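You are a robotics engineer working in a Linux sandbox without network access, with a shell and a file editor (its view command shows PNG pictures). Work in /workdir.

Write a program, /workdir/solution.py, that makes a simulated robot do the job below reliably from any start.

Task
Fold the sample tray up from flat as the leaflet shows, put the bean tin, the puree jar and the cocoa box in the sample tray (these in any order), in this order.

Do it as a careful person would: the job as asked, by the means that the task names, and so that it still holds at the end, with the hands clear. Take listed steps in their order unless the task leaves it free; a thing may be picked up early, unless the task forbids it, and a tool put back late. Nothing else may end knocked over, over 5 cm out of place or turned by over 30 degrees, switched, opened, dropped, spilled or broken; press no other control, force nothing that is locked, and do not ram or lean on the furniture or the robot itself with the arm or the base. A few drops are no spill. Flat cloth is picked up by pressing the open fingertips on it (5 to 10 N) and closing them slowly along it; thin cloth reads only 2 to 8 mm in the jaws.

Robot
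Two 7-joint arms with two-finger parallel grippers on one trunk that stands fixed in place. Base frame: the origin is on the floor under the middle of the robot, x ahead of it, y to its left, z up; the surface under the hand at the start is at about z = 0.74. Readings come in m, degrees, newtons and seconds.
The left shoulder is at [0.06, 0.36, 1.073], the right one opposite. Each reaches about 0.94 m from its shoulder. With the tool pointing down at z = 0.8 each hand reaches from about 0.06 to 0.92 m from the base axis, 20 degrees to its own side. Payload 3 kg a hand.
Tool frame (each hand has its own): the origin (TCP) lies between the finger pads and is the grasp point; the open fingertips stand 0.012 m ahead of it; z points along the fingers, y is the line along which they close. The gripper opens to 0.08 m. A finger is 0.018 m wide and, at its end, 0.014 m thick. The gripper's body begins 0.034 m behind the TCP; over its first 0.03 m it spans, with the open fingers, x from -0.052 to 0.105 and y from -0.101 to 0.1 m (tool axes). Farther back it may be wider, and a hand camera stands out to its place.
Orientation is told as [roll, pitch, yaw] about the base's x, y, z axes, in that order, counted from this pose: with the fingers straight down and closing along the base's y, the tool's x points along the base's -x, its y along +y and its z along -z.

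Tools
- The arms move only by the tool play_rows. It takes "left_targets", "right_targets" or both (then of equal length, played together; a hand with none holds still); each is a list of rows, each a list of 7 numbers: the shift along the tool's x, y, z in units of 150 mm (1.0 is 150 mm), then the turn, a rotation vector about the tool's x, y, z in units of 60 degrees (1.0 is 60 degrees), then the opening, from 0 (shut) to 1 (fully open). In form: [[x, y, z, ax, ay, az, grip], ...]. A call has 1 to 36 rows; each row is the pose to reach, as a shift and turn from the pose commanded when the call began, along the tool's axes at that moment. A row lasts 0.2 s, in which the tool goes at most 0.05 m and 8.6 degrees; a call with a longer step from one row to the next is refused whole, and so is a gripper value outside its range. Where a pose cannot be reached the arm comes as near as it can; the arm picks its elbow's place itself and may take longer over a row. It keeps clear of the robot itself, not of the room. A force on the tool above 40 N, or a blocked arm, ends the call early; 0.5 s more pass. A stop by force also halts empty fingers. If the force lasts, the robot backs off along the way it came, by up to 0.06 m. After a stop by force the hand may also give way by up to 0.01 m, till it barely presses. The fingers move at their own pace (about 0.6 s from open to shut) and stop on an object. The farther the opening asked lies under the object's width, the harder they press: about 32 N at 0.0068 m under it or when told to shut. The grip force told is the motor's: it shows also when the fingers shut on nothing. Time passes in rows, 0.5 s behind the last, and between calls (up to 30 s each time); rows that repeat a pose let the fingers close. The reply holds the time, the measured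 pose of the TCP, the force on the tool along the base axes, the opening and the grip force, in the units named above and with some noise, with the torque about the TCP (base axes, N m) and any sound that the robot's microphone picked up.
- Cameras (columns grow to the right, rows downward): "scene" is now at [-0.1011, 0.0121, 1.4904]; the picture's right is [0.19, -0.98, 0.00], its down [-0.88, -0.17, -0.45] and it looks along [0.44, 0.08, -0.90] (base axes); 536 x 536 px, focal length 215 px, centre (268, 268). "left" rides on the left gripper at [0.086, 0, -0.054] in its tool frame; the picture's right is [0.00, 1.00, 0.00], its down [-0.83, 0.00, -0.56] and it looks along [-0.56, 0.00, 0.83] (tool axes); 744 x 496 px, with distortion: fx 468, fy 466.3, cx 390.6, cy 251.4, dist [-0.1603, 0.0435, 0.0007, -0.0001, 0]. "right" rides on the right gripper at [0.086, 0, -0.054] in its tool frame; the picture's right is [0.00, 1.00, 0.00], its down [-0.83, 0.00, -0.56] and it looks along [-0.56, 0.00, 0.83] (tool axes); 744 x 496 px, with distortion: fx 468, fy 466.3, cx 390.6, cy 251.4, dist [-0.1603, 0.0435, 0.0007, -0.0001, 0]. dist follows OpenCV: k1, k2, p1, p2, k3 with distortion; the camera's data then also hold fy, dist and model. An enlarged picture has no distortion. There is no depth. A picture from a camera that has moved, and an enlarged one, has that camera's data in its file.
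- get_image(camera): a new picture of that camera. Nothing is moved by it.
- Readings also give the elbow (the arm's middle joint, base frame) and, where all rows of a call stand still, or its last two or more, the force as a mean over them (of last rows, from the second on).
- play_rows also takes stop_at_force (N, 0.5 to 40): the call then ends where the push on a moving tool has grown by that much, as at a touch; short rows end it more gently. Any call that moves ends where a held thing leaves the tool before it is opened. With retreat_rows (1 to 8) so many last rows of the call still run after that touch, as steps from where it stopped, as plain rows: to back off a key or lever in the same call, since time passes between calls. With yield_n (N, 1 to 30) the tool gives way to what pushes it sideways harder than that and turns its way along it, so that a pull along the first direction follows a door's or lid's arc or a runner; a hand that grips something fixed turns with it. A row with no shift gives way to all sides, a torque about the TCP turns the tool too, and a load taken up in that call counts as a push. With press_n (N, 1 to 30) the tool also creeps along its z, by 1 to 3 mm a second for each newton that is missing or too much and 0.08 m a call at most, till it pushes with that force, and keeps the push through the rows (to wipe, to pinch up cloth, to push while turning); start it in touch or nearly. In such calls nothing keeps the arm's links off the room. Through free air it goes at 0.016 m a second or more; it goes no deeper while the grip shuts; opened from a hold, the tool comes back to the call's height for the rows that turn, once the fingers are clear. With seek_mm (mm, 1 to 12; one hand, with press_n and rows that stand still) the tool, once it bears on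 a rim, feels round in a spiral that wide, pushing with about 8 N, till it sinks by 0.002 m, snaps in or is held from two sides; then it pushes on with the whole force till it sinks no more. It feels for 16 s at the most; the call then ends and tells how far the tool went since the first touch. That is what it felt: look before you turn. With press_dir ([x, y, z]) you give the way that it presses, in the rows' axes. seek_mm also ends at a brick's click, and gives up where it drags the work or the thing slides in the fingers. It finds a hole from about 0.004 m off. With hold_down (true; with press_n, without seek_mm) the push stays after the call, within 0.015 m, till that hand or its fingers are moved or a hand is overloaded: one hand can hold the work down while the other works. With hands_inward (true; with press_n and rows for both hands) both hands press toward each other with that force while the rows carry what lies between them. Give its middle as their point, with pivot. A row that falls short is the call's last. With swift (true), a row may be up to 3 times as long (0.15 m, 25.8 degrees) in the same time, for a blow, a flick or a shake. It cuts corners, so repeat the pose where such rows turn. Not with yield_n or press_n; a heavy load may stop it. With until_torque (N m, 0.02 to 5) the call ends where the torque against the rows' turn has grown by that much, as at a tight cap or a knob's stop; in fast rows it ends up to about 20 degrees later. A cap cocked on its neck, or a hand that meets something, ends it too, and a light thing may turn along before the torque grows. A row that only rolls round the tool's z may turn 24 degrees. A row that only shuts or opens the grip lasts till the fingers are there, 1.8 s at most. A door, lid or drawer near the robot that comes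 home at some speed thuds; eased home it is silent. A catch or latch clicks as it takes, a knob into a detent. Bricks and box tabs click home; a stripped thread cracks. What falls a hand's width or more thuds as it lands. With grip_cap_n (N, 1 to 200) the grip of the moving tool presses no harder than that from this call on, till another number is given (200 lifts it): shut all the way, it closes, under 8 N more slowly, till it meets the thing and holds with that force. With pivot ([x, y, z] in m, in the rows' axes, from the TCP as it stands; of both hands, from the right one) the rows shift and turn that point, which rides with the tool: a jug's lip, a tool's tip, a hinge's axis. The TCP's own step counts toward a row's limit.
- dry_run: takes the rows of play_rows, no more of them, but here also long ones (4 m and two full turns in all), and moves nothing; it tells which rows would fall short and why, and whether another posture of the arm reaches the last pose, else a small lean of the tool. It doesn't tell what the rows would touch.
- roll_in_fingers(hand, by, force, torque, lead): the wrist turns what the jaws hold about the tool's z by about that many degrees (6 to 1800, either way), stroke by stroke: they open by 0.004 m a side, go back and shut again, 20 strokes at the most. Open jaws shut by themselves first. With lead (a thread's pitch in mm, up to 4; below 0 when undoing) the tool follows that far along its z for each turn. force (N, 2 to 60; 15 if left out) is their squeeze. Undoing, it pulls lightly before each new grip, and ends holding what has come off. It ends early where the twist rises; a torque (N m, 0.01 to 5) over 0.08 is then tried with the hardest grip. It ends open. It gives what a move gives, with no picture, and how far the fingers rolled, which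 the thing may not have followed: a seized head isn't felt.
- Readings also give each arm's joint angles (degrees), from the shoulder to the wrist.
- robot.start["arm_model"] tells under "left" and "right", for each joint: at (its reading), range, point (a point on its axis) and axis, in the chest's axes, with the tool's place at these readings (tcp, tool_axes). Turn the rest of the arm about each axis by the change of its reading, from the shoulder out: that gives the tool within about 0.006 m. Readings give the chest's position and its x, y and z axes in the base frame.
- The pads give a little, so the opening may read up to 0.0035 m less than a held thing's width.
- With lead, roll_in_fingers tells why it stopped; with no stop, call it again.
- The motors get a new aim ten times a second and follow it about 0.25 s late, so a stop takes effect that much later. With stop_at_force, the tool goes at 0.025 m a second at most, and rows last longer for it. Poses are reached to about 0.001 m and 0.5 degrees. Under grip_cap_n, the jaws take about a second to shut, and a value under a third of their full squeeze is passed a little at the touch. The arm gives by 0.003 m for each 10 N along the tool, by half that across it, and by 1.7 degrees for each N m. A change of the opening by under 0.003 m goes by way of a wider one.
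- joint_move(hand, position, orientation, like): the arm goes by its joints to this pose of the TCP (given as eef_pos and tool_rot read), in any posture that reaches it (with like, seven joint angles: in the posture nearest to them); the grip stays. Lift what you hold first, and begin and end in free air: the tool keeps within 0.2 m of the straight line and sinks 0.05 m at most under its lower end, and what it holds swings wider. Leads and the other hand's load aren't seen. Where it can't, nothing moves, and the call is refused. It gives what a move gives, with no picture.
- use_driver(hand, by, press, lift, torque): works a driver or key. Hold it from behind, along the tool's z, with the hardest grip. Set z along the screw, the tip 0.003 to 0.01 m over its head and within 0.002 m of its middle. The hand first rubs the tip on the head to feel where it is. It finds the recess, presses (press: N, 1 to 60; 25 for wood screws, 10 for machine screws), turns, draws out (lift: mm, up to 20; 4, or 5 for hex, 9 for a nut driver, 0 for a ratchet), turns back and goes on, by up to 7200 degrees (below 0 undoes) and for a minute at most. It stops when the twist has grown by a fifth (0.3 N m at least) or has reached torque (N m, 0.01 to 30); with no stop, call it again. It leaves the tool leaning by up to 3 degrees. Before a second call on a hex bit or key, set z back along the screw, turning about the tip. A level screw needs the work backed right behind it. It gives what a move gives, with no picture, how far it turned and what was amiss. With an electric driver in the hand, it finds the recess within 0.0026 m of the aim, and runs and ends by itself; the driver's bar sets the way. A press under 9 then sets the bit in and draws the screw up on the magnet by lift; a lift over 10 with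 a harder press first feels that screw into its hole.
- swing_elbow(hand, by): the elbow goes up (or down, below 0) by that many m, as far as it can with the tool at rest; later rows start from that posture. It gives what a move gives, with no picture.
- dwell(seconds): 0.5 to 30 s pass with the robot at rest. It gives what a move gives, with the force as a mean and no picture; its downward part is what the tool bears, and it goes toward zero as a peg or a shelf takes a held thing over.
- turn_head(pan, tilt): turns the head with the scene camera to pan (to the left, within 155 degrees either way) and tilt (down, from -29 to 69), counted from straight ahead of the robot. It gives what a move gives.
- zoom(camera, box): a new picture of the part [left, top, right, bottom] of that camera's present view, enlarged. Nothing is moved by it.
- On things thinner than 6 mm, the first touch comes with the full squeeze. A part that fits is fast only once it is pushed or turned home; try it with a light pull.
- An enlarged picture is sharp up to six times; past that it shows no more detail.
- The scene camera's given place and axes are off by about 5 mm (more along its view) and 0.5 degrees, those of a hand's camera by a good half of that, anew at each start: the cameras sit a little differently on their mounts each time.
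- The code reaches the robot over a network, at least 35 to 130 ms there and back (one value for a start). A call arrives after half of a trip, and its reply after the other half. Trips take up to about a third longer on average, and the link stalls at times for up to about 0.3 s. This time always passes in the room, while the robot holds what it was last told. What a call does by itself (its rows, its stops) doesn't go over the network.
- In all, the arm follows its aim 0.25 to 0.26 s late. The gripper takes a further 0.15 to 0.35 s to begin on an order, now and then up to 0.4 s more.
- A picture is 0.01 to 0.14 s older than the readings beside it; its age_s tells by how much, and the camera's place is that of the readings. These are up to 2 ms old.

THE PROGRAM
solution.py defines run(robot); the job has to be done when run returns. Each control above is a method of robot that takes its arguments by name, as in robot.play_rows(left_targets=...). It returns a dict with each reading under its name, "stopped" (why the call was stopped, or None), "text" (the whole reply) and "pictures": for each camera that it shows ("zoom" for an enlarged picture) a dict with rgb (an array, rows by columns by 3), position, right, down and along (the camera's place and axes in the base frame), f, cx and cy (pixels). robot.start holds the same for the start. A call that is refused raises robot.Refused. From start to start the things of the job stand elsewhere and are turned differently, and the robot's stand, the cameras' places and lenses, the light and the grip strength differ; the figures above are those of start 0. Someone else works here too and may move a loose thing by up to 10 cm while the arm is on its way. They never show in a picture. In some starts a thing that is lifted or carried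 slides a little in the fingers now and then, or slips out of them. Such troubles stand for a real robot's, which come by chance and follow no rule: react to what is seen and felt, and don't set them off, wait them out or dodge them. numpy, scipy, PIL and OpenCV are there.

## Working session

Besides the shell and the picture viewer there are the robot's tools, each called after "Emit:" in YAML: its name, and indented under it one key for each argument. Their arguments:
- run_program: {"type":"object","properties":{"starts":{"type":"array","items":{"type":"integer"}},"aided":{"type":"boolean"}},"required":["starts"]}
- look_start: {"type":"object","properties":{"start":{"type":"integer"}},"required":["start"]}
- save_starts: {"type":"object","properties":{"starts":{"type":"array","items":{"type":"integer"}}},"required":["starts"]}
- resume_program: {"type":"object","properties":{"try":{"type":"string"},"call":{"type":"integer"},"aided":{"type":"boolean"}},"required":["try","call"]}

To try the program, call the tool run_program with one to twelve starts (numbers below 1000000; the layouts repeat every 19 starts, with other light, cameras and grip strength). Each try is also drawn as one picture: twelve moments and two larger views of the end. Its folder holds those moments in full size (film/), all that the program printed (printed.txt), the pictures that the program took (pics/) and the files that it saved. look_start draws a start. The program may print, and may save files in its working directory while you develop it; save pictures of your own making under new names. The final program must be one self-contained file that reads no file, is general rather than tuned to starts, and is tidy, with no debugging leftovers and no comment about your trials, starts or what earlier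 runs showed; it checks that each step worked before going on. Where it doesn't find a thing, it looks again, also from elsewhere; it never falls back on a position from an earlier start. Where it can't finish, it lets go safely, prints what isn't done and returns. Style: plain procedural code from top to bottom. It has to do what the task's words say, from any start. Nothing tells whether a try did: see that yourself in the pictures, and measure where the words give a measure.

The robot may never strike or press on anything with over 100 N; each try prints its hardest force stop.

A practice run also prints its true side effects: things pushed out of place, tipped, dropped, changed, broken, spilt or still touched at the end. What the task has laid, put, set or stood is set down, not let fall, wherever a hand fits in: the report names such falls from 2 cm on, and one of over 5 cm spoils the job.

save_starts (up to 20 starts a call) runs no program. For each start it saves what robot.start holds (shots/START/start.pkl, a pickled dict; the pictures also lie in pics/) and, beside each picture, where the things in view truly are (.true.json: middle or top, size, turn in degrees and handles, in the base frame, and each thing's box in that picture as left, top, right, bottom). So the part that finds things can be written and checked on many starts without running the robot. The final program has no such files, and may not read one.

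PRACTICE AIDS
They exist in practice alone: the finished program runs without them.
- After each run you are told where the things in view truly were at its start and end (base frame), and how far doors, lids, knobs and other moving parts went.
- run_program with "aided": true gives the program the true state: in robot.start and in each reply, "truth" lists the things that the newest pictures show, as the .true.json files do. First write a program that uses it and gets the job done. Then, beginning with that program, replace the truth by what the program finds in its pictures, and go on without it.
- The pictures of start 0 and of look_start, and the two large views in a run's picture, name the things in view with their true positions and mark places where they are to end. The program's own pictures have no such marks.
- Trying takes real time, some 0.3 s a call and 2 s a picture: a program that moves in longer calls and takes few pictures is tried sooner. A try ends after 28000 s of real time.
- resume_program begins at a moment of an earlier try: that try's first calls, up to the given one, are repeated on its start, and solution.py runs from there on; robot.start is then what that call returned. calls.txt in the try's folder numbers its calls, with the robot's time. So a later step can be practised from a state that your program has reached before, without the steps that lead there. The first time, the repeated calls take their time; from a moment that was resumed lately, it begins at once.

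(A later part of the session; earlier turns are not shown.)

```bash
cd /workdir; cat src/a_head.py src/b_vision.py
```

```text
"""Fold the sample tray up from its flat blank, then put the tin, the jar and the box in it.

Lengths are in mm and angles in degrees; heights count from the table top.
A frame is (x, y, yaw) on the table. The tray's frame has x across the tray, away from
the robot, and y along it. A hand's pose is (x, y, z, yaw, tilt, roll, grip), where
x, y, z is the point midway between the fingertips.
"""
from itertools import product
from types import SimpleNamespace

import cv2
import numpy as np
from scipy.spatial.transform import Rotation

TABLE_TOP = np.array([0.0, 0.0, 740.0])
FINGERS_DOWN = np.diag([-1.0, 1.0, -1.0])
TCP_TO_TIPS = np.array([0.0, 0.0, 12.0])
TIPS_TO_CAMERA = np.array([86.0, 0.0, -66.0])
FINGER = 14.0
SIDES = {"left": 1, "right": -1}
NEAR, FAR = -1, 1
ENDS = (-1, 1)
EARS = [(side, end) for end in ENDS for side in (FAR, NEAR)]
# The angle of every crease: the long walls, the ears, and each end's outer and inner wall.
FLAT = dict.fromkeys([NEAR, FAR, *EARS, *((wall, end) for wall in ("outer", "inner") for end in ENDS)], 0)

# The blank: creases and free edges, measured from its middle.
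WALL_CREASE, WALL_HEIGHT = 66.0, 57.0
EAR_CREASE, END_CREASE, KNEE, FLAP_EDGE = 103.5, 106.0, 163.0, 223.0
# The middle of a finished end wall.
END_WALL = 103.7

# For each thing: its size and its place along the tray.
THINGS = {
    "cocoa box": SimpleNamespace(length=52, width=36, height=46, place=0),
    "bean tin": SimpleNamespace(length=51, width=51, height=50, place=57),
    "puree jar": SimpleNamespace(length=46, width=46, height=49, place=-56),
}


class Trouble(Exception):
    """A step did not go as planned."""


# ---------------------------------------------------------------- geometry

def cos(angle):
    return np.cos(np.radians(angle))


def sin(angle):
    return np.sin(np.radians(angle))


def wrap(angle, period):
    return (angle + period / 2) % period - period / 2


def to_world(frame, points):
    """Points (x, y, ...) of a frame, in the robot's coordinates."""
    out = np.array(points, float)
    x, y = out[..., 0].copy(), out[..., 1].copy()
    out[..., 0] = frame[0] + cos(frame[2]) * x - sin(frame[2]) * y
    out[..., 1] = frame[1] + sin(frame[2]) * x + cos(frame[2]) * y
    return out


def to_frame(frame, points):
    out = np.array(points, float)
    out[..., :2] -= frame[:2]
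    return to_world((0, 0, -frame[2]), out)


def rectangle(x0, x1, y0, y1, z):
    return np.array([(x0, y0, z), (x1, y0, z), (x1, y1, z), (x0, y1, z)], float)


def grid(xs, ys, z):
    x, y = np.meshgrid(xs, ys, indexing="ij")
    return np.stack([x, y, np.full(x.shape, z)], -1).astype(float)


def distance_to_area(points, frame, x0, x1, y0, y1):
    """How far points lie from a rectangle given in a frame; below zero inside it."""
    local = to_frame(frame, points)
    dx = np.maximum(x0 - local[..., 0], local[..., 0] - x1)
    dy = np.maximum(y0 - local[..., 1], local[..., 1] - y1)
    return np.hypot(np.maximum(dx, 0), np.maximum(dy, 0)) + np.minimum(np.maximum(dx, dy), 0)


def wall_points(side, wall, up, y, inward=0.0):
    """Points of a long wall standing at an angle: up the wall, along it, and off its inner face."""
    up, y, inward = np.broadcast_arrays(up, y, inward)
    return np.stack([side * (WALL_CREASE + up * cos(wall) - inward * sin(wall)), y,
                     1.5 + up * sin(wall) + inward * cos(wall)], -1)


def ear_points(side, end, wall, ear, up, out):
    out = np.array(out, float)
    return wall_points(side, wall, up, end * (EAR_CREASE + out * cos(ear)), out * sin(ear))


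def end_panels(end, folds):
    """An end's outer and inner wall; the last two corners of each are its outer edge."""
    outer, inner = folds["outer", end], folds["outer", end] + folds["inner", end]
    foot = np.array([0, end * END_CREASE, 1.5])
    knee = foot + (KNEE - END_CREASE) * np.array([0, end * cos(outer), sin(outer)])
    edge = knee + (FLAP_EDGE - KNEE) * np.array([0, end * cos(inner), sin(inner)])
    across = np.array([[1, 0, 0], [-1, 0, 0]])
    return [np.vstack([foot + WALL_CREASE * across, knee - WALL_CREASE * across]),
            np.vstack([knee + 63 * across, edge - 60.5 * across])]


def tray_panels(folds):
    """The card's panels in the tray's frame, for the given state of its folds."""
    panels = [rectangle(-WALL_CREASE, WALL_CREASE, -END_CREASE, END_CREASE, 1.5)]
    for side in (NEAR, FAR):
        panels.append(wall_points(side, folds[side], [0, 0, WALL_HEIGHT, WALL_HEIGHT],
                                  EAR_CREASE * np.array([-1, 1, 1, -1])))
    for side, end in EARS:
        panels.append(ear_points(side, end, folds[side], folds[side, end],
                                 [1.5, 55, 52, 38, 1.5], [0, 0, 36.5, 61.5, 61.5]))
    return panels + [panel for end in ENDS for panel in end_panels(end, folds)]


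def tray_lines(folds):
    """Points on the thin pale lines seen from above: the slots and the cut edges of standing panels."""
    open_ends = [end for end in ENDS if folds["outer", end] < 80]
    lines = [grid(side * np.arange(22, 49, 2), [end * 100.3], 1.5)[:, 0] for side in (NEAR, FAR) for end in open_ends]
    out = np.arange(2, 61, 2)
    for end in ENDS:
        if 30 < folds["outer", end] + folds["inner", end] < 170:
            lines.append(np.linspace(*end_panels(end, folds)[1][2:], 60))
    for side in (NEAR, FAR):
        if folds[side] > 45:
            lines.append(wall_points(side, folds[side], WALL_HEIGHT, np.arange(-100, 101, 2)))
            lines += [ear_points(side, end, folds[side], folds[side, end],
                                 np.interp(out, [0, 36.5, 61.5], [55, 52, 38]), out) for end in open_ends]
    return np.vstack(lines)


# ---------------------------------------------------------------- pictures

def project(view, points):
    ray = (points - view.position) @ view.axes.T
    return view.centre + view.f * ray[..., :2] / np.maximum(ray[..., 2:], 1.0)


def unproject(view, pixel, z):
    ray = np.append((pixel - view.centre) / view.f, 1) @ view.axes
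    return view.position + ray * (z - view.position[2]) / min(ray[2], -1e-3)


def in_picture(view, points):
    pixels = project(view, points)
    return bool((pixels > 0).all() and (pixels < view.bright.shape[::-1]).all())


def sample(view, image, points):
    """An image's values where a grid of points shows in it; zero outside the picture."""
    pixels = project(view, points).astype(np.float32)
    return cv2.remap(np.asarray(image, np.float32), pixels[..., 0], pixels[..., 1], cv2.INTER_LINEAR)


def prepare(picture):
    """A picture free of distortion, with colours relative to the table's, and its camera."""
    rgb, f = np.ascontiguousarray(picture["rgb"]), picture["f"]
    centre = np.array([picture["cx"], picture["cy"]]) - 0.5
    if picture.get("dist") is not None:
        lens = np.array([[f, 0, centre[0]], [0, picture["fy"], centre[1]], [0, 0, 1]])
        f = 0.92 * f
        ideal = np.array([[f, 0, centre[0]], [0, f, centre[1]], [0, 0, 1]])
        rgb = cv2.undistort(rgb, lens, np.array(picture["dist"], float), None, ideal)
    view = SimpleNamespace(position=np.array(picture["position"]) * 1000 - TABLE_TOP, f=f, centre=centre,
                           axes=np.array([picture[name] for name in ("right", "down", "along")]))
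    rgb = cv2.GaussianBlur(rgb.astype(np.float32), (0, 0), 0.7)
    seen = sample(view, rgb, grid(np.arange(300, 800, 5), np.arange(-600, 600, 5), 0)).reshape(-1, 3)
    pale = seen[(seen[:, 0] > 0.85 * seen[:, 1]) & (seen[:, 0] < 1.3 * seen[:, 1]) & (seen[:, 1] > 30)]
    if len(pale) < 20:
        raise Trouble("the table is not in the picture")
    view.colour = rgb / np.median(pale[pale[:, 1] >= np.median(pale[:, 1])], axis=0)
    view.bright = view.colour.mean(axis=2)
    red = (view.colour[..., 0] + 0.02) / (view.colour[..., 1] + 0.02)
    blue = (view.colour[..., 2] + 0.02) / (view.colour[..., 1] + 0.02)
    view.teal = (red < 0.68) & (blue > 0.9) & (blue < 1.5)
    view.orange = (red > 1.15) & (red - 1 > 0.7 * (1 - blue)) & (blue < 1.15)
    view.purple = (red > 1.22) & (blue > 1.3) & (view.bright > 0.18)
    view.cream = (abs(red - 1) < 0.09) & (abs(blue - 1) < 0.09) & (view.bright > 0.45)
    return view


def covered(view, evidence, panels):
    """The sum of the evidence within the outline that convex panels have in a picture."""
    canvas = np.zeros(evidence.shape, np.uint8)
    for panel in panels:
        corners = np.round(np.clip(project(view, panel), -4000, 4000) * 16).astype(np.int32)
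        cv2.fillConvexPoly(canvas, cv2.convexHull(corners), 1, shift=4)
    return cv2.mean(evidence, canvas)[0] * cv2.countNonZero(canvas)


def climb(score, start, steps, moves=None):
    """The values that score best, by a pattern search with shrinking steps."""
    values = np.array(start, float)
    moves = np.eye(len(values)) if moves is None else moves
    best = score(values)
    for step in steps:
        for _ in range(12):
            before = best
            for change in np.vstack([moves, -moves]) * step:
                trial = score(values + change)
                if trial > best:
                    values, best = values + change, trial
            if best == before:
                break
    return values


def blobs(mask, least):
    """The outlines of a mask's connected parts, largest first."""
    outlines = cv2.findContours(mask.astype(np.uint8), cv2.RETR_EXTERNAL, cv2.CHAIN_APPROX_NONE)[0]
    return sorted((o for o in outlines if cv2.contourArea(o) >= least), key=cv2.contourArea, reverse=True)


def filled(shape, outline):
    return cv2.fillPoly(np.zeros(shape, np.uint8), [outline], 1)


# ---------------------------------------------------------------- finding the tray, the table and the things

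PLAN_STEP = 2
PLAN_XS, PLAN_YS = np.arange(150, 1100, PLAN_STEP), np.arange(-800, 800, PLAN_STEP)


def plan_point(column, row):
    return np.stack([PLAN_XS[0] + PLAN_STEP * row, PLAN_YS[0] + PLAN_STEP * column], -1)


def around(point, radius):
    return np.linalg.norm(grid(PLAN_XS, PLAN_YS, 0)[..., :2] - point[:2], axis=2) < radius


def within(region, point):
    row, column = np.round((point[:2] - plan_point(0, 0)) / PLAN_STEP).astype(int)
    return 0 <= row < region.shape[0] and 0 <= column < region.shape[1] and bool(region[row, column])


def angles_to_try(crease):
    if crease in EARS:
        return range(-28, 101, 4)
    if crease in (NEAR, FAR):
        return range(0, 105, 4)
    return range(0, 91, 10) if crease[0] == "outer" else range(0, 181, 15)


def card_evidence(view):
    """One where a picture shows card, minus one where it shows table, and zero on the fingers."""
    table = ~view.teal & (view.bright > 0.3) & (view.colour[..., 2] < 1.15 * view.colour[..., 0])
    return view.teal.astype(np.float32) - table


def seeming_place(view, guess):
    """Where the middle of the flat blank seems to be in a picture, its height included."""
    evidence, panels = card_evidence(view), tray_panels(FLAT)

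    def score(values):
        x, y, z, turn = values
        return covered(view, evidence, [to_world((x, y, turn / 2), panel) + (0, 0, z) for panel in panels])

    return climb(score, (guess[0], guess[1], 0, 2 * guess[2]), (8, 4, 2, 1, 0.5, 0.25))[:3]


def fit_tray(view, guess, folds, loose=(), close=False):
    """The tray's frame and the angles of its loose creases that explain a picture best, or None."""
    teal, evidence = view.teal.astype(np.float32), card_evidence(view)
    # The card's brown cut edges are redder than its face and darker than the table.
    ridges = cv2.morphologyEx(view.colour[..., 0] - view.colour[..., 2], cv2.MORPH_TOPHAT, np.ones((9, 9)))
    on_table = cv2.dilate(view.teal.astype(np.uint8), np.ones((7, 7))) == 0
    ridges = np.maximum(ridges, on_table * cv2.morphologyEx(view.colour[..., 2], cv2.MORPH_BLACKHAT, np.ones((9, 9))))
    if close:
        evidence[(ridges > 0.05) & (evidence < 0)] = 0
    ridges = cv2.GaussianBlur(np.clip(ridges / 0.15 - 0.15, 0, 1), (0, 0), 1.5)
    least, most = ([angles_to_try(crease)[k] for crease in loose] for k in (0, -1))

    def state(values):
        return values[:3] * (1, 1, 0.5), {**folds, **dict(zip(loose, np.clip(values[3:], least, most)))}

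    def total(image, values):
        frame, angles = state(values)
        return covered(view, image, [to_world(frame, panel) for panel in tray_panels(angles)])

    def score(values):
        frame, angles = state(values)
        lines = sample(view, ridges, to_world(frame, tray_lines(angles))[None]).sum() if close else 0
        # A long wall or an ear counts as folded only if its edge shows there.
        doubt = 600 * sum(angles[side] > 45 for side in (NEAR, FAR)) + 150 * sum(angles[ear] > 45 for ear in EARS)
        return total(evidence, values) + 25 * lines - doubt

    def scan(values, creases):
        trials = np.array(list(product(*map(angles_to_try, creases))))
        candidates = np.tile(values, (len(trials), 1))
        candidates[:, [3 + loose.index(crease) for crease in creases]] = trials
        return max([values, *candidates], key=score)

    values = np.array([guess[0], guess[1], 2 * guess[2]] + [folds[crease] for crease in loose], float)
    moves = np.eye(len(values))
    groups = [[("outer", end), ("inner", end)] for end in ENDS if ("outer", end) in loose]
    for creases in groups:
        values = scan(values, creases)
    groups += [[crease] for crease in loose if crease in (NEAR, FAR, *EARS)]
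    values = climb(score, values, (16, 8, 4, 2, 1), moves[:3])
    # The base may also shift under its walls while their tops stay where they are.
    shear = np.array([1, 0, 0] + [crease if crease in (NEAR, FAR) else 0 for crease in loose])
    for _ in range(2 if loose else 0):
        for creases in groups:
            values = scan(values, creases)
        values = max((values + shear * shift for shift in range(-12, 13, 2)), key=score)
        values = climb(score, values, (2, 1, 0.5), np.vstack([moves, shear]))
    area = total(np.ones_like(teal), values)
    if total(teal, values) > 0.45 * area and total(view.cream.astype(np.float32), values) < 0.2 * area:
        return state(values)
    return None


def find_tray(view, folds):
    """The tray's frame from a wide picture, or None."""
    teal = sample(view, view.teal, grid(PLAN_XS, PLAN_YS, 0)) > 0.5
    teal[:, abs(PLAN_YS) > 560] = False
    fits = []
    for outline in blobs(cv2.morphologyEx(teal.astype(np.uint8), cv2.MORPH_CLOSE, np.ones((3, 3))), 2500)[:3]:
        rows, columns = np.nonzero(filled(teal.shape, cv2.convexHull(outline)))
        points = plan_point(columns, rows)
        along = np.linalg.eigh(np.cov(points.T))[1][:, 1]
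        guess = (*points.mean(axis=0), wrap(np.degrees(np.arctan2(along[1], along[0])) - 90, 180))
        fits.append(fit_tray(view, guess, folds))
    return min((fit[0] for fit in fits if fit), key=lambda frame: np.hypot(frame[0], frame[1]), default=None)


def find_table(view, tray):
    """The table's outline and bare parts, a frame on its near edge, and the depth up to the leaflet."""
    plan = grid(PLAN_XS, PLAN_YS, 0)
    cream = (sample(view, view.cream, plan) > 0.5).astype(np.uint8)
    blank = np.minimum(distance_to_area(plan, tray, -123, 123, -165, 165),
                       distance_to_area(plan, tray, -66, 66, -225, 225))
    solid = cv2.morphologyEx(cream, cv2.MORPH_OPEN, np.ones((9, 9)))
    parts = [o for o in blobs(solid, 1500) if blank[filled(cream.shape, o) > 0].min() < 40]
    if not parts:
        raise Trouble("the table is not found")
    # The near edge is the line that most of the border lies on; the arms and the blank hide parts of it.
    shown = cv2.fillPoly(np.zeros_like(cream), parts, 1)
    columns = np.flatnonzero((abs(PLAN_YS) < 450) & shown.any(axis=0))
    border = plan_point(columns, shown.argmax(axis=0)[columns])
    edge = max((np.array([x, 0, yaw]) for x in range(150, 600, 2) for yaw in np.arange(-10, 10.1, 0.5)),
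               key=lambda line: np.maximum(5 - abs(to_frame(line, border)[:, 0]), 0).sum())
    top = filled(cream.shape, cv2.convexHull(np.vstack(parts))) & (to_frame(edge, plan)[..., 0] > 0)
    drawings = (sample(view, view.teal, plan) > 0.5) & (blank > 15) & (cv2.erode(top, np.ones((15, 15))) > 0)
    drawings = to_frame(edge, plan[cv2.morphologyEx(drawings.astype(np.uint8), cv2.MORPH_OPEN, np.ones((7, 7))) > 0])
    drawings = drawings[drawings[:, 0] > 250]
    if len(drawings) < 200:
        raise Trouble("the leaflet is not found")
    lowest = drawings[drawings[:, 0] < drawings[:, 0].min() + 130]
    return SimpleNamespace(top=top, edge=edge, bare=top & (cream | (blank < 15)), depth=drawings[:, 0].min() - 58,
                           leaflet=(lowest[:, 1].min() - 25, lowest[:, 1].max() + 25))


def find_tin(view, region):
    """The tin shows a darker disc in a steel ring; glare and reflections may hide some of the edge between them."""
    plan = grid(PLAN_XS, PLAN_YS, THINGS["bean tin"].height)
    image = sample(view, view.colour[..., 2], plan)
    steel = image * (sample(view, view.teal | view.orange | view.purple, plan) < 0.5)
    x, y = np.meshgrid(*[np.arange(-14, 15) * PLAN_STEP] * 2)
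    radius, sector = np.hypot(x, y), np.round(np.arctan2(y, x) * 8 / np.pi) % 16

    def mean(values, part):
        return cv2.filter2D(values, -1, (part / part.sum()).astype(np.float32))

    ring, disc = abs(radius - 21.5) < 1.5, abs(radius - 14.5) < 2
    steps = np.array([mean(steel, ring & (sector == k)) - mean(image, disc & (sector == k)) for k in range(16)])
    share = np.clip(steps / 0.35, -1, 1).mean(axis=0) * region * (mean(image, radius < 17) < 1.0)
    row, column = np.unravel_index(cv2.GaussianBlur(share + 0.2 * steps.mean(axis=0), (0, 0), 1).argmax(), share.shape)
    return np.array([*plan_point(column, row), 0.0]), 2 * share[row, column] - 1


def find_jar(view, region):
    """The jar shows its purple lid."""
    purple = sample(view, view.purple, grid(PLAN_XS, PLAN_YS, THINGS["puree jar"].height - 6)) * region > 0.5
    for outline in blobs(purple, 100)[:1]:
        hull = cv2.moments(cv2.convexHull(outline))
        share = hull["m00"] * PLAN_STEP ** 2 / 1900
        return np.array([*plan_point(hull["m10"] / hull["m00"], hull["m01"] / hull["m00"]), 0.0]), min(share, 1 / share)
    return None, 0.0


def find_box(view, region):
    """The box is orange but for its lettering and a label low on its side; its length is its frame's y."""
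    box = THINGS["cocoa box"]
    top, foot = (rectangle(-box.width / 2, box.width / 2, -box.length / 2, box.length / 2, z) for z in (box.height, 0))
    found = (None, 0.0)
    # Glare and lettering leave holes in the top.
    solid = cv2.fillPoly(np.zeros(view.orange.shape, np.uint8), blobs(view.orange, 100), 1)
    for outline in blobs(cv2.morphologyEx(solid, cv2.MORPH_OPEN, np.ones((5, 5))), 150):
        hull = filled(view.orange.shape, cv2.convexHull(outline)).astype(np.float32)
        middle = unproject(view, outline[:, 0].mean(axis=0), 0.7 * box.height)
        area = hull.sum() * (np.linalg.norm(middle - view.position) / view.f) ** 2
        if not (within(region, middle) and 1000 < area < 8000):
            continue
        ones, inside, missing = np.ones_like(hull), 1.2 * hull - 0.2, 1 - hull

        def score(frame):
            return (covered(view, inside, [to_world(frame, np.vstack([top, foot]))])
                    - covered(view, missing, [to_world(frame, top)]))

        frame = max((climb(score, (*middle[:2], yaw), (8, 4, 2, 1, 0.5)) for yaw in (-60, 0, 60)), key=score)
        lid, body = [to_world(frame, top)], [to_world(frame, np.vstack([top, foot]))]
        match = min(covered(view, hull, lid) / max(covered(view, ones, lid), 1), covered(view, hull, body) / hull.sum())
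        if in_picture(view, body[0]) and match ** 2 > found[1]:
            found = (frame, match ** 2)
    return found


def find_fallen(view, region):
    """A thing on its side shows as a patch of its size that is neither table nor card."""
    other = sample(view, ~(view.cream | view.teal) & (view.bright > 0.2), grid(PLAN_XS, PLAN_YS, 26)) > 0.5
    other = cv2.morphologyEx(other.astype(np.uint8), cv2.MORPH_OPEN, np.ones((3, 3))) & region
    other = cv2.morphologyEx(other, cv2.MORPH_CLOSE, np.ones((7, 7)))
    found = (None, 0.0)
    for outline in blobs(cv2.morphologyEx(other, cv2.MORPH_OPEN, np.ones((7, 7))), 250):
        middle, sides, angle = cv2.minAreaRect(outline)
        shares = np.array(sides) * PLAN_STEP / 53
        match = np.minimum(shares, 1 / shares).prod()
        if match > found[1]:
            found = (np.array([*plan_point(*middle), wrap(-angle, 90)]), match)
    return found


FINDERS = {"bean tin": find_tin, "puree jar": find_jar, "cocoa box": find_box}


def best_sighting(finder, views, region):
    """A thing's frame from the picture that shows it best, or None."""
    frame, match = max((finder(view, region) for view in views), key=lambda found: found[1])
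    return frame if match > 0.55 else None
```

```bash
cd /workdir; cat src/c_motion.py; sed -n 1,330p src/d_job.py
```

```text
# ---------------------------------------------------------------- moving the hands

TRAVEL_HEIGHT = 120
SHOULDERS = {hand: np.array([60.0, side * 360.0]) for hand, side in SIDES.items()}
PARKED = {hand: np.array([400, side * 520, 320, 0, 0, 0, 1.0]) for hand, side in SIDES.items()}
PARKED_JOINTS = {hand: [side * 25, -30, 0, 145, 0, 65, side * 25] for hand, side in SIDES.items()}
# With the fingers straight down, a hand works between these distances from its shoulder.
NEAREST, FARTHEST = 275, 780


def orientation(pose):
    return Rotation.from_euler("xyz", pose[5:2:-1], degrees=True).as_matrix() @ FINGERS_DOWN


def pose_in(frame, x, y, z, yaw, grip, tilt=0, roll=0):
    return np.array([*to_world(frame, (x, y, z)), frame[2] + yaw, tilt, roll, grip])


def measured(bot, hand):
    """Where a hand's fingertips are, and its axes."""
    axes = Rotation.from_euler("xyz", bot.reading[hand + "_tool_rot"], degrees=True).as_matrix() @ FINGERS_DOWN
    return np.array(bot.reading[hand + "_eef_pos"]) * 1000 - TABLE_TOP + axes @ TCP_TO_TIPS, axes


def force(bot, hand):
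    """The force on a hand, along the tray's axes."""
    return to_world((0, 0, -bot.tray[2]), bot.reading[hand + "_force"])


def finger_gap(bot, hand):
    return bot.reading[hand + "_finger_gap"] * 1000


def take_measured_pose(bot, hand):
    """After a stop the robot counts its rows from where the hand is."""
    tips, axes = measured(bot, hand)
    roll, tilt, yaw = bot.reading[hand + "_tool_rot"]
    aim = bot.aim[hand]
    bot.aim[hand] = np.array([*tips, aim[3] + wrap(yaw - aim[3], 360), tilt, roll, aim[6]])
    bot.origin[hand] = (tips - axes @ TCP_TO_TIPS, axes)


def shifted(bot, hand, dx=0.0, dy=0.0, dz=0.0, grip=None):
    """A hand's present aim, shifted along the tray's axes."""
    pose = bot.aim[hand].copy()
    pose[:3] += to_world((0, 0, bot.tray[2]), (dx, dy, dz))
    pose[6] = pose[6] if grip is None else grip
    return pose


def note(bot, reply):
    bot.reading = reply
    bot.clicks += sum(line.count("click") for line in reply["text"].splitlines() if line.startswith("heard"))


def play(bot, paths, step=40.0, rest=1, **options):
    """Move hands together along lists of poses, by `step` a row at most.

    A straight descent may be given stop_at_force; the result tells whether a touch ended it.
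    """
    rows = {hand: [bot.aim[hand]] for hand in paths}
    for poses in zip(*paths.values()):
        changes = {hand: pose - rows[hand][-1] for hand, pose in zip(paths, poses)}
        count = int(np.ceil(max(max(np.linalg.norm(c[:3]) / step, np.linalg.norm(c[3:6]) / 7.5, 1.0)
                                for c in changes.values()) - 1e-6))
        for hand, pose in zip(paths, poses):
            rows[hand] += [pose - changes[hand] * (1, 1, 1, 1, 1, 1, 0) * k / count for k in reversed(range(count))]
    rows = {hand: poses[1:] + poses[-1:] * rest for hand, poses in rows.items()}
    for first in range(0, len(next(iter(rows.values()))), 36):
        targets, origins = {}, {}
        for hand in paths:
            start, start_axes = bot.origin[hand]
            targets[hand + "_targets"] = []
            for pose in rows[hand][first:first + 36]:
                axes = orientation(pose)
                origins[hand] = (pose[:3] - axes @ TCP_TO_TIPS, axes)
                shift = start_axes.T @ (origins[hand][0] - start) / 150
                turn = np.degrees(Rotation.from_matrix(start_axes.T @ axes).as_rotvec()) / 60
                targets[hand + "_targets"].append([*shift.tolist(), *turn.tolist(), float(pose[6])])
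        note(bot, bot.robot.play_rows(**targets, **options))
        for hand in paths:
            bot.aim[hand], bot.origin[hand] = rows[hand][first:first + 36][-1], origins[hand]
        stopped, short = bot.reading["stopped"], "out of reach" in bot.reading["text"]
        if stopped and "as much as was asked" in stopped:
            for hand in paths:
                bot.aim[hand][2] = measured(bot, hand)[0][2]
                bot.origin[hand] = (bot.aim[hand][:3] - origins[hand][1] @ TCP_TO_TIPS, origins[hand][1])
            return True
        if stopped or short:
            for hand in paths:
                take_measured_pose(bot, hand)
            raise Trouble(stopped or "a pose is out of reach")
    return False


def insist(bot, paths, *pace, **options):
    """Play a short move, and once more if it is stopped on the way."""
    try:
        play(bot, paths, *pace, **options)
    except Trouble:
        play(bot, paths, *pace, **options)


def detour(hand, start, goal):
    """A pose on the way from start to goal that keeps the hand far enough from its shoulder."""
    way = np.linspace(start, goal, 13)[2:-2]
    distances = np.linalg.norm(way[:, :2] - SHOULDERS[hand], axis=1)
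    pose, distance = way[distances.argmin()], distances.min()
    if distance < NEAREST + 10:
        pose[:2] = SHOULDERS[hand] + (pose[:2] - SHOULDERS[hand]) * (NEAREST + 35) / distance
    pose[6] = goal[6]
    return pose


def travel(bot, goals):
    """Bring hands to poses by way of a height that clears the tray and the things, and keep the elbows up."""
    paths = {}
    for hand, goal in goals.items():
        up, over = bot.aim[hand].copy(), goal.copy()
        up[2], over[2] = max(up[2], TRAVEL_HEIGHT), max(over[2], TRAVEL_HEIGHT)
        paths[hand] = [up, detour(hand, up, over), over]
    play(bot, paths, rest=0)
    for hand in goals:
        if abs(bot.reading[hand + "_joint angles"][2]) > 25:
            note(bot, bot.robot.swing_elbow(hand=hand, by=0.2))
            take_measured_pose(bot, hand)
    play(bot, {hand: [goal] for hand, goal in goals.items()}, rest=3)
    for hand in goals:
        if np.linalg.norm(measured(bot, hand)[0] - bot.aim[hand][:3]) > 3:
            take_measured_pose(bot, hand)
            play(bot, {hand: [goals[hand]]})


def park(bot):
    """Both hands high and to the sides, and the elbows over the shoulders, out of the head camera's way."""
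    goals = {hand: pose for hand, pose in PARKED.items() if np.linalg.norm(pose - bot.aim[hand]) > 10}
    if goals:
        travel(bot, goals)
    for hand in SIDES:
        if abs(bot.reading[hand + "_joint angles"][2]) > 25:
            place = (PARKED[hand][:3] - FINGERS_DOWN @ TCP_TO_TIPS + TABLE_TOP) / 1000
            try:
                note(bot, bot.robot.joint_move(hand=hand, position=place.tolist(), orientation=[0, 0, 0],
                                               like=PARKED_JOINTS[hand]))
                take_measured_pose(bot, hand)
            except bot.robot.Refused:
                print(f"The {hand} elbow stays where it is.")


def touch_down(bot, hand, step=0.6):
    """Lower a hand from a few mm above the table until its fingertips touch."""
    for _ in range(3):
        try:
            if play(bot, {hand: [shifted(bot, hand, dz=-bot.aim[hand][2] - 8)]}, step, 0, stop_at_force=3):
                if measured(bot, hand)[0][2] < 4:
                    return
            else:
                break
        except Trouble:
            play(bot, {hand: [shifted(bot, hand, dz=3)]}, rest=4)
    raise Trouble("the fingertips did not find the table")


def bear_down(bot, hand, newtons, dx=0.0):
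    """Press a hand down on what it touches, and draw it across the tray, until this hand moves again."""
    shift = bot.origin[hand][1].T @ to_world((0, 0, bot.tray[2]), (dx, 0, 0)) / 150
    rows = [[*(shift * min(k / 5, 1)).tolist(), 0, 0, 0, float(bot.aim[hand][6])] for k in range(1, 9)]
    note(bot, bot.robot.play_rows(**{hand + "_targets": rows}, press_n=newtons, hold_down=True))
    take_measured_pose(bot, hand)
    if bot.reading["stopped"] or force(bot, hand)[2] < 0.4 * newtons:
        raise Trouble("the card is not held down")


def look(bot, camera, box=None):
    """A new picture from a camera, or an enlarged part of its view."""
    if box is None:
        view = prepare(bot.robot.get_image(camera=camera)["pictures"][camera])
    else:
        view = prepare(bot.robot.zoom(camera=camera, box=box)["pictures"]["zoom"])
    if camera == "scene":
        view.position[:2] -= bot.head_error
    else:
        view.position -= measured(bot, camera)[1] @ bot.camera_error[camera]
    return view


# ---------------------------------------------------------------- looking over the table

def neighbours(bot, name):
    return [frame for other, frame in {**bot.things, **bot.packed}.items() if other != name]


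def find_thing(bot, name, views, region):
    """A thing's frame within a region of the table, or None. One that has slipped may lie on its side."""
    frame = best_sighting(FINDERS[name], views, region)
    bot.upright[name] = frame is not None
    if frame is not None or name not in bot.slipped:
        return frame
    region = region & (to_frame(bot.table.edge, grid(PLAN_XS, PLAN_YS, 0))[..., 0] < bot.table.depth)
    for other in neighbours(bot, name):
        region = region & ~around(other, 38)
    return best_sighting(find_fallen, views, region)


def survey(bot):
    """Find the tray, the table and the things with the head camera, from other angles if need be."""
    park(bot)
    tray, bot.things = None, {}
    missing = [name for name in THINGS if name not in bot.packed]
    for pan, tilt in ((0, 50), (15, 58), (-15, 58)):
        if (pan, tilt) != bot.head:
            note(bot, bot.robot.turn_head(pan=pan, tilt=tilt))
            bot.head = (pan, tilt)
        wide = look(bot, "scene")
        tray = find_tray(wide, bot.folds) if tray is None else tray
        if tray is None:
            continue
        bot.table = bot.table or find_table(wide, tray)
        views = []
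        for y in (400, 0, -400):
            middle = project(wide, to_world(bot.table.edge, (230, y, 0)))
            box = np.clip([*(middle - 85), *(middle + 85)], 0, min(wide.teal.shape) - 1).astype(int)
            views.append(look(bot, "scene", box.tolist()))
        for name in sorted(missing, key=lambda name: name in bot.slipped):
            regions = [bot.table.top]
            if name in bot.missed:
                # A place where the hand has looked for a thing in vain is the last choice.
                regions.append(bot.table.top & ~around(bot.missed[name], 80))
            for region in regions:
                frame = find_thing(bot, name, views, region)
                if frame is not None:
                    bot.things[name] = frame
        missing = [name for name in missing if name not in bot.things]
        if not missing:
            break
    if tray is None:
        raise Trouble("the tray is not found")
    # A place measured from close by is the better one for as long as the head camera agrees with it.
    if (abs(tray - bot.tray) > (12, 12, 3)).any():
        bot.tray = tray
    return tray


def look_down(bot, hand, turn=0):
    """A picture of the tray from above, with the other hand out of the way."""
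    pose = pose_in(bot.tray + (0, 0, turn), -50, 15, 310, 0, 1, tilt=25)
    pose[:3] -= orientation(pose) @ TIPS_TO_CAMERA
    travel(bot, {**PARKED, hand: pose})
    return look(bot, hand)


def calibrate(bot):
    """Find how far the hands' cameras sit off their given places. True if all views of the flat blank agree on it."""
    rows, places = [], []
    for hand, turn in product(SIDES, (-50, 0, 50)):
        places.append(seeming_place(look_down(bot, hand, turn), bot.tray))
        axes = measured(bot, hand)[1]
        rows.append(np.hstack([np.eye(3)[:, :2]] + [axes * (other == hand) for other in SIDES]))
    # The unknowns are the blank's x and y, and each camera's error along its hand's axes.
    rows, places = np.vstack(rows), np.hstack(places)
    values = np.linalg.lstsq(rows, places, rcond=None)[0]
    if abs(rows @ values - places).max() > 2.5:
        return False
    for hand, error in zip(SIDES, values[2:].reshape(2, 3)):
        bot.camera_error[hand] += error
    bot.tray = np.array([*values[:2], bot.tray[2]])
    return True


def inspect(bot):
    """Measure the tray's place and the angles of its loose creases from above, with the left hand's camera."""
    for _ in range(3):
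        view = look_down(bot, "left")
        fit = fit_tray(view, bot.tray, bot.folds, bot.loose, close=True)
        if fit is None:
            survey(bot)
            continue
        moved = np.linalg.norm(fit[0][:2] - bot.tray[:2])
        bot.tray, bot.folds = fit
        if moved < 40:
            return view
    raise Trouble("the tray is not recognised from above")


# ---------------------------------------------------------------- moving the things

GRASP_HEIGHT = 20
GRIP = 25


def hand_for(frame):
    return "left" if frame[1] > 0 else "right"


def lean_for(frame):
    """How far a hand has to lean, back or forward, to reach a place."""
    distance = np.linalg.norm(frame[:2] - SHOULDERS[hand_for(frame)])
    return 20 if distance < NEAREST else -15 if distance > FARTHEST else 0


def is_round(bot, name):
    """Whether a thing can be gripped from any side."""
    return THINGS[name].length == THINGS[name].width and (bot.upright[name] or name not in bot.slipped)


def in_tray(bot, frame):
    return bot.folds[NEAR] > 20 and distance_to_area(frame[:2], bot.tray, -60, 60, -96, 96) < 0


def opening_for(bot, name):
    """How wide the fingers open to go down round a thing: there is little room for them in the tray."""
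    return THINGS[name].length + 12 if in_tray(bot, bot.things[name]) else 80


def grasp_yaw(bot, name):
    """The hand's yaw that leaves the fingers and the palm the most room."""
    frame, spread = bot.things[name], opening_for(bot, name) / 2 + FINGER
    yaws = np.arange(-90, 91, 15) if is_round(bot, name) else wrap(frame[2] + np.array([0, 90]), 180)
    dx, dy = frame[:2] - SHOULDERS[hand_for(frame)]
    outward = np.degrees(np.arctan2(dy, dx))
    # Where the wrist would reach its stop, the hand goes round the other way.
    yaws = yaws + 180 * (outward - yaws > 105)
    if lean_for(frame):
        yaws = yaws[abs(yaws - outward) <= 45]

    def room(yaw):
        hand = (frame[0], frame[1], yaw)
        body = to_world(hand, [(24, 100), (24, -100), (-24, 100), (-24, -100), (65, 0), (-105, 30), (-105, -30)])
        gaps = [35, distance_to_area(body, bot.table.edge, bot.table.depth + 15, 2000, *bot.table.leaflet).min()]
        gaps += [distance_to_area(other[:2], hand, -9, 9, -spread, spread) - 30 for other in neighbours(bot, name)]
        if bot.folds[NEAR] > 20:
            # The fingers are thicker at the height of the walls' tops.
            fingers = to_world(hand, list(product((-9, 9), (-spread - 8, spread + 8))))
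            outside = distance_to_area(fingers, bot.tray, -WALL_CREASE, WALL_CREASE, -END_WALL, END_WALL)
            gaps.append((-outside if in_tray(bot, frame) else outside).min() - 2)
        return min(gaps) - 0.02 * abs(yaw)

    return max(yaws, key=room)


def grasp(bot, name, hand):
    """Close a hand on a thing, after a last look at it from just above."""
    bot.missed[name] = bot.things[name]
    # Glare may hide a thing from one viewpoint.
    for dx, dy, height in ((0, 0, 160), (40, 0, 200), (0, -70 * SIDES[hand], 180), (0, 0, 140), (40, 0, 200)):
        frame, yaw = bot.things[name], grasp_yaw(bot, name)
        above = to_world((frame[0], frame[1], yaw), (dx, 0, height)) + (0, dy, 0)
        travel(bot, {hand: np.array([*above, yaw, lean_for(frame), 0, 1])})
        seen = find_thing(bot, name, [look(bot, hand)], bot.table.top & around(frame, 160))
        if seen is not None:
            bot.things[name] = seen
            if np.linalg.norm(seen[:2] - frame[:2]) < 25:
                break
    else:
        raise Trouble(f"the {name} is not below the hand")
    del bot.missed[name]
    if not is_round(bot, name):
        yaw += wrap(seen[2] - yaw, 90)
    lean, opening = bot.aim[hand][4], opening_for(bot, name) / 80
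    over = pose_in((seen[0], seen[1], yaw), -12 * sin(lean), 0, 75, 0, opening, lean)
    play(bot, {hand: [over]}, rest=3)
    touched = play(bot, {hand: [shifted(bot, hand, dz=GRASP_HEIGHT - 75)]}, 5, stop_at_force=6)
    if not touched:
        play(bot, {hand: [shifted(bot, hand, grip=0)]}, rest=7, grip_cap_n=GRIP)
        if THINGS[name].width - 8 < finger_gap(bot, hand) < THINGS[name].length + 5:
            return
        play(bot, {hand: [shifted(bot, hand, grip=opening)]}, rest=4)
    play(bot, {hand: [over]}, 15, 0)
    raise Trouble(f"the fingers met something beside the {name}" if touched else f"the {name} is not in the fingers")


def lower(bot, hand):
    """Lower what a hand holds until it stands. True if that is at about the height of the table."""
    fast = GRASP_HEIGHT + 12 - bot.aim[hand][2]
    if fast > -1 or not play(bot, {hand: [shifted(bot, hand, dz=fast)]}, 4, 0, stop_at_force=5):
        play(bot, {hand: [shifted(bot, hand, dz=GRASP_HEIGHT - 4 - bot.aim[hand][2])]}, 1.2, stop_at_force=3.5)
    return bot.aim[hand][2] < GRASP_HEIGHT + 28


def carry(bot, name, hand, goal):
    """Take a held thing to a frame, just above the table while the way is clear, and lower it there."""
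    width = finger_gap(bot, hand)
    low = shifted(bot, hand, dz=max(GRASP_HEIGHT + 10 - bot.aim[hand][2], 0))
    way = np.linspace(low, [goal[0], goal[1], low[2], goal[2], low[4], 0, 0], 40)
    clear = np.linalg.norm(way[:, :2] - SHOULDERS[hand], axis=1) > NEAREST - 3 * abs(low[4])
    for other in neighbours(bot, name):
        clear &= np.linalg.norm(way[:, :2] - other[:2], axis=1) > 82
    if bot.folds[NEAR] > 20:
        length = END_CREASE if all(bot.folds["outer", end] == 90 for end in ENDS) else KNEE
        clear &= distance_to_area(way, bot.tray, -85, 85, -length, length) > 60
    path = [low, way[-1]]
    if not clear.all():
        foot = way[max(clear.argmin() - 1, 0)]
        up, over = foot.copy(), way[-1].copy()
        up[2] = over[2] = GRASP_HEIGHT + 78
        path = [low, foot, up, detour(hand, up, over), over]
    for part in (path[:2], path[2:]):
        if part:
            play(bot, {hand: part}, 20, 1)
        if finger_gap(bot, hand) < width - 12:
            raise Trouble(f"the {name} has slipped from the fingers")
    if not lower(bot, hand):
        raise Trouble(f"something is in the way under the {name}")


def move_thing(bot, name, hand, goal):
    """Set a held thing down at a frame; if that fails, set it down where it came from."""
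    start = bot.aim[hand][[0, 1, 3]]
    try:
        carry(bot, name, hand, goal)
        bot.dropped.discard(name)
    except Trouble:
        if finger_gap(bot, hand) > 20:
            carry(bot, name, hand, start)
        else:
            bot.slipped.add(name)
            bot.dropped.add(name)
        raise
    finally:
        let_go(bot)


def let_go(bot):
    """Open the hands and draw them up from what they hold: card, or a thing, which is lowered first."""
    # The hand that holds the tray down is the last to leave it.
    for hand in sorted(SIDES, key=lambda hand: force(bot, hand)[2]):
        gap, height, grip = finger_gap(bot, hand), bot.aim[hand][2], bot.aim[hand][6]
        if grip == 0 and gap > 20:
            if height > GRASP_HEIGHT + 28:
                lower(bot, hand)
            opening = min((gap + 18) / 80, 1)
        elif grip < 1 and 8 < height < 65:
            # Off the table, card may be caught between fingers that read as shut.
            opening = 1 if gap > 0.7 else 0.15
        else:
            continue
        play(bot, {hand: [shifted(bot, hand, grip=opening)]}, rest=5, grip_cap_n=GRIP)
        play(bot, {hand: [shifted(bot, hand, dz=65)]}, 15, 0)


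def work_room(points, frames):
    """How far points are from where the blank and the hands will be, as the blank passes through frames."""
    gaps = []
    for a, b in zip(frames, frames[1:]):
        gaps += [distance_to_area(points, a + (b - a) * t, -123, 123, -225, 225) for t in np.linspace(0, 1, 9)]
        gaps.append(distance_to_area(points, b, -250, 250, -89, -41))
    gaps.append(distance_to_area(points, frames[-1], -24, 24, -350, 350))
    return np.min(gaps, axis=0)


def put_aside(bot, name, frames):
    """Stand a thing on the nearest bare spot that the folding leaves alone."""
    hand = hand_for(bot.things[name])
    spots = grid(PLAN_XS, PLAN_YS, 0)[::5, ::5, :2]
    free = cv2.distanceTransform(bot.table.bare.astype(np.uint8), cv2.DIST_L2, 3)[::5, ::5] * PLAN_STEP > 40
    free &= (work_room(spots, frames) > 68) & (to_frame(bot.table.edge, spots)[..., 0] < bot.table.depth - 70)
    free &= (to_frame(bot.table.edge, spots)[..., 0] > 60) & (spots[..., 1] * SIDES[hand] > 100)
    reach = np.linalg.norm(spots - SHOULDERS[hand], axis=2)
    free &= (reach > NEAREST + 35) & (reach < FARTHEST - 50)
    for other in neighbours(bot, name):
        free &= np.linalg.norm(spots - other[:2], axis=2) > 100
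    if not free.any():
        raise Trouble(f"there is no room to stand the {name} aside")
    spot = min(spots[free], key=lambda point: np.linalg.norm(point - bot.things[name][:2]))
    grasp(bot, name, hand)
    move_thing(bot, name, hand, (*spot, bot.aim[hand][3]))


def make_room(bot, spots=()):
    """Look over the table and stand aside whatever the blank or the hands would run into."""
    for _ in range(8):
        survey(bot)
        frames = [bot.tray, *(spots or [bot.tray])]
        room = {name: work_room(frame[:2], frames) for name, frame in bot.things.items()}
        name = min(room, key=room.get, default=None)
        if name is None or room[name] > 45:
            return
        try:
            put_aside(bot, name, frames)
        except Trouble as trouble:
            print(f"Standing the {name} aside: {trouble}.")
            let_go(bot)
    raise Trouble("the things could not be cleared from the work area")


# ---------------------------------------------------------------- folding

def folding_spots(table):
    """Where the blank should lie for the near wall, for the far wall, and for the ears and ends.

    The finger needs table under it at the near wall, and the palm room before the leaflet at the
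    far one; at the ends the hands must not come too close to their shoulders.
    """
    near = np.clip(table.depth - 290, 165, 200)
    far = np.clip(table.depth - 265, 95, near)
    ends = max(far, min(table.depth - 215, 440 - table.edge[0]))
    return [np.array([*to_world(table.edge, (depth, 0)), table.edge[2]]) for depth in (near, far, ends)]


def slide(bot, goal):
    """Slide the flat blank over the table under the fingertips of both hands."""
    start = bot.tray
    travel(bot, {hand: pose_in(start, 0, side * 112, 7, 0, 1) for hand, side in SIDES.items()})
    for hand in SIDES:
        touch_down(bot, hand, 1.0)
    places = {hand: to_frame(start, bot.aim[hand][:3])[:2] for hand in SIDES}
    length = np.linalg.norm(goal[:2] - start[:2]) + 2 * abs(goal[2] - start[2])
    for share in [0, 0, *np.linspace(0, 1.03, int(length / 15) + 2)]:
        heights = {hand: bot.aim[hand][2] - np.clip((9 - force(bot, hand)[2]) / 5, -1.5, 1.5) for hand in SIDES}
        frame = start + (goal - start) * share
        play(bot, {hand: [pose_in(frame, *places[hand], heights[hand], 0, 1)] for hand in SIDES}, 1.3, 2)
    play(bot, {hand: [shifted(bot, hand, dz=30)] for hand in SIDES}, 10, 0)


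def drag(bot, goal):
    """Draw the blank over the table by its standing near wall."""
```

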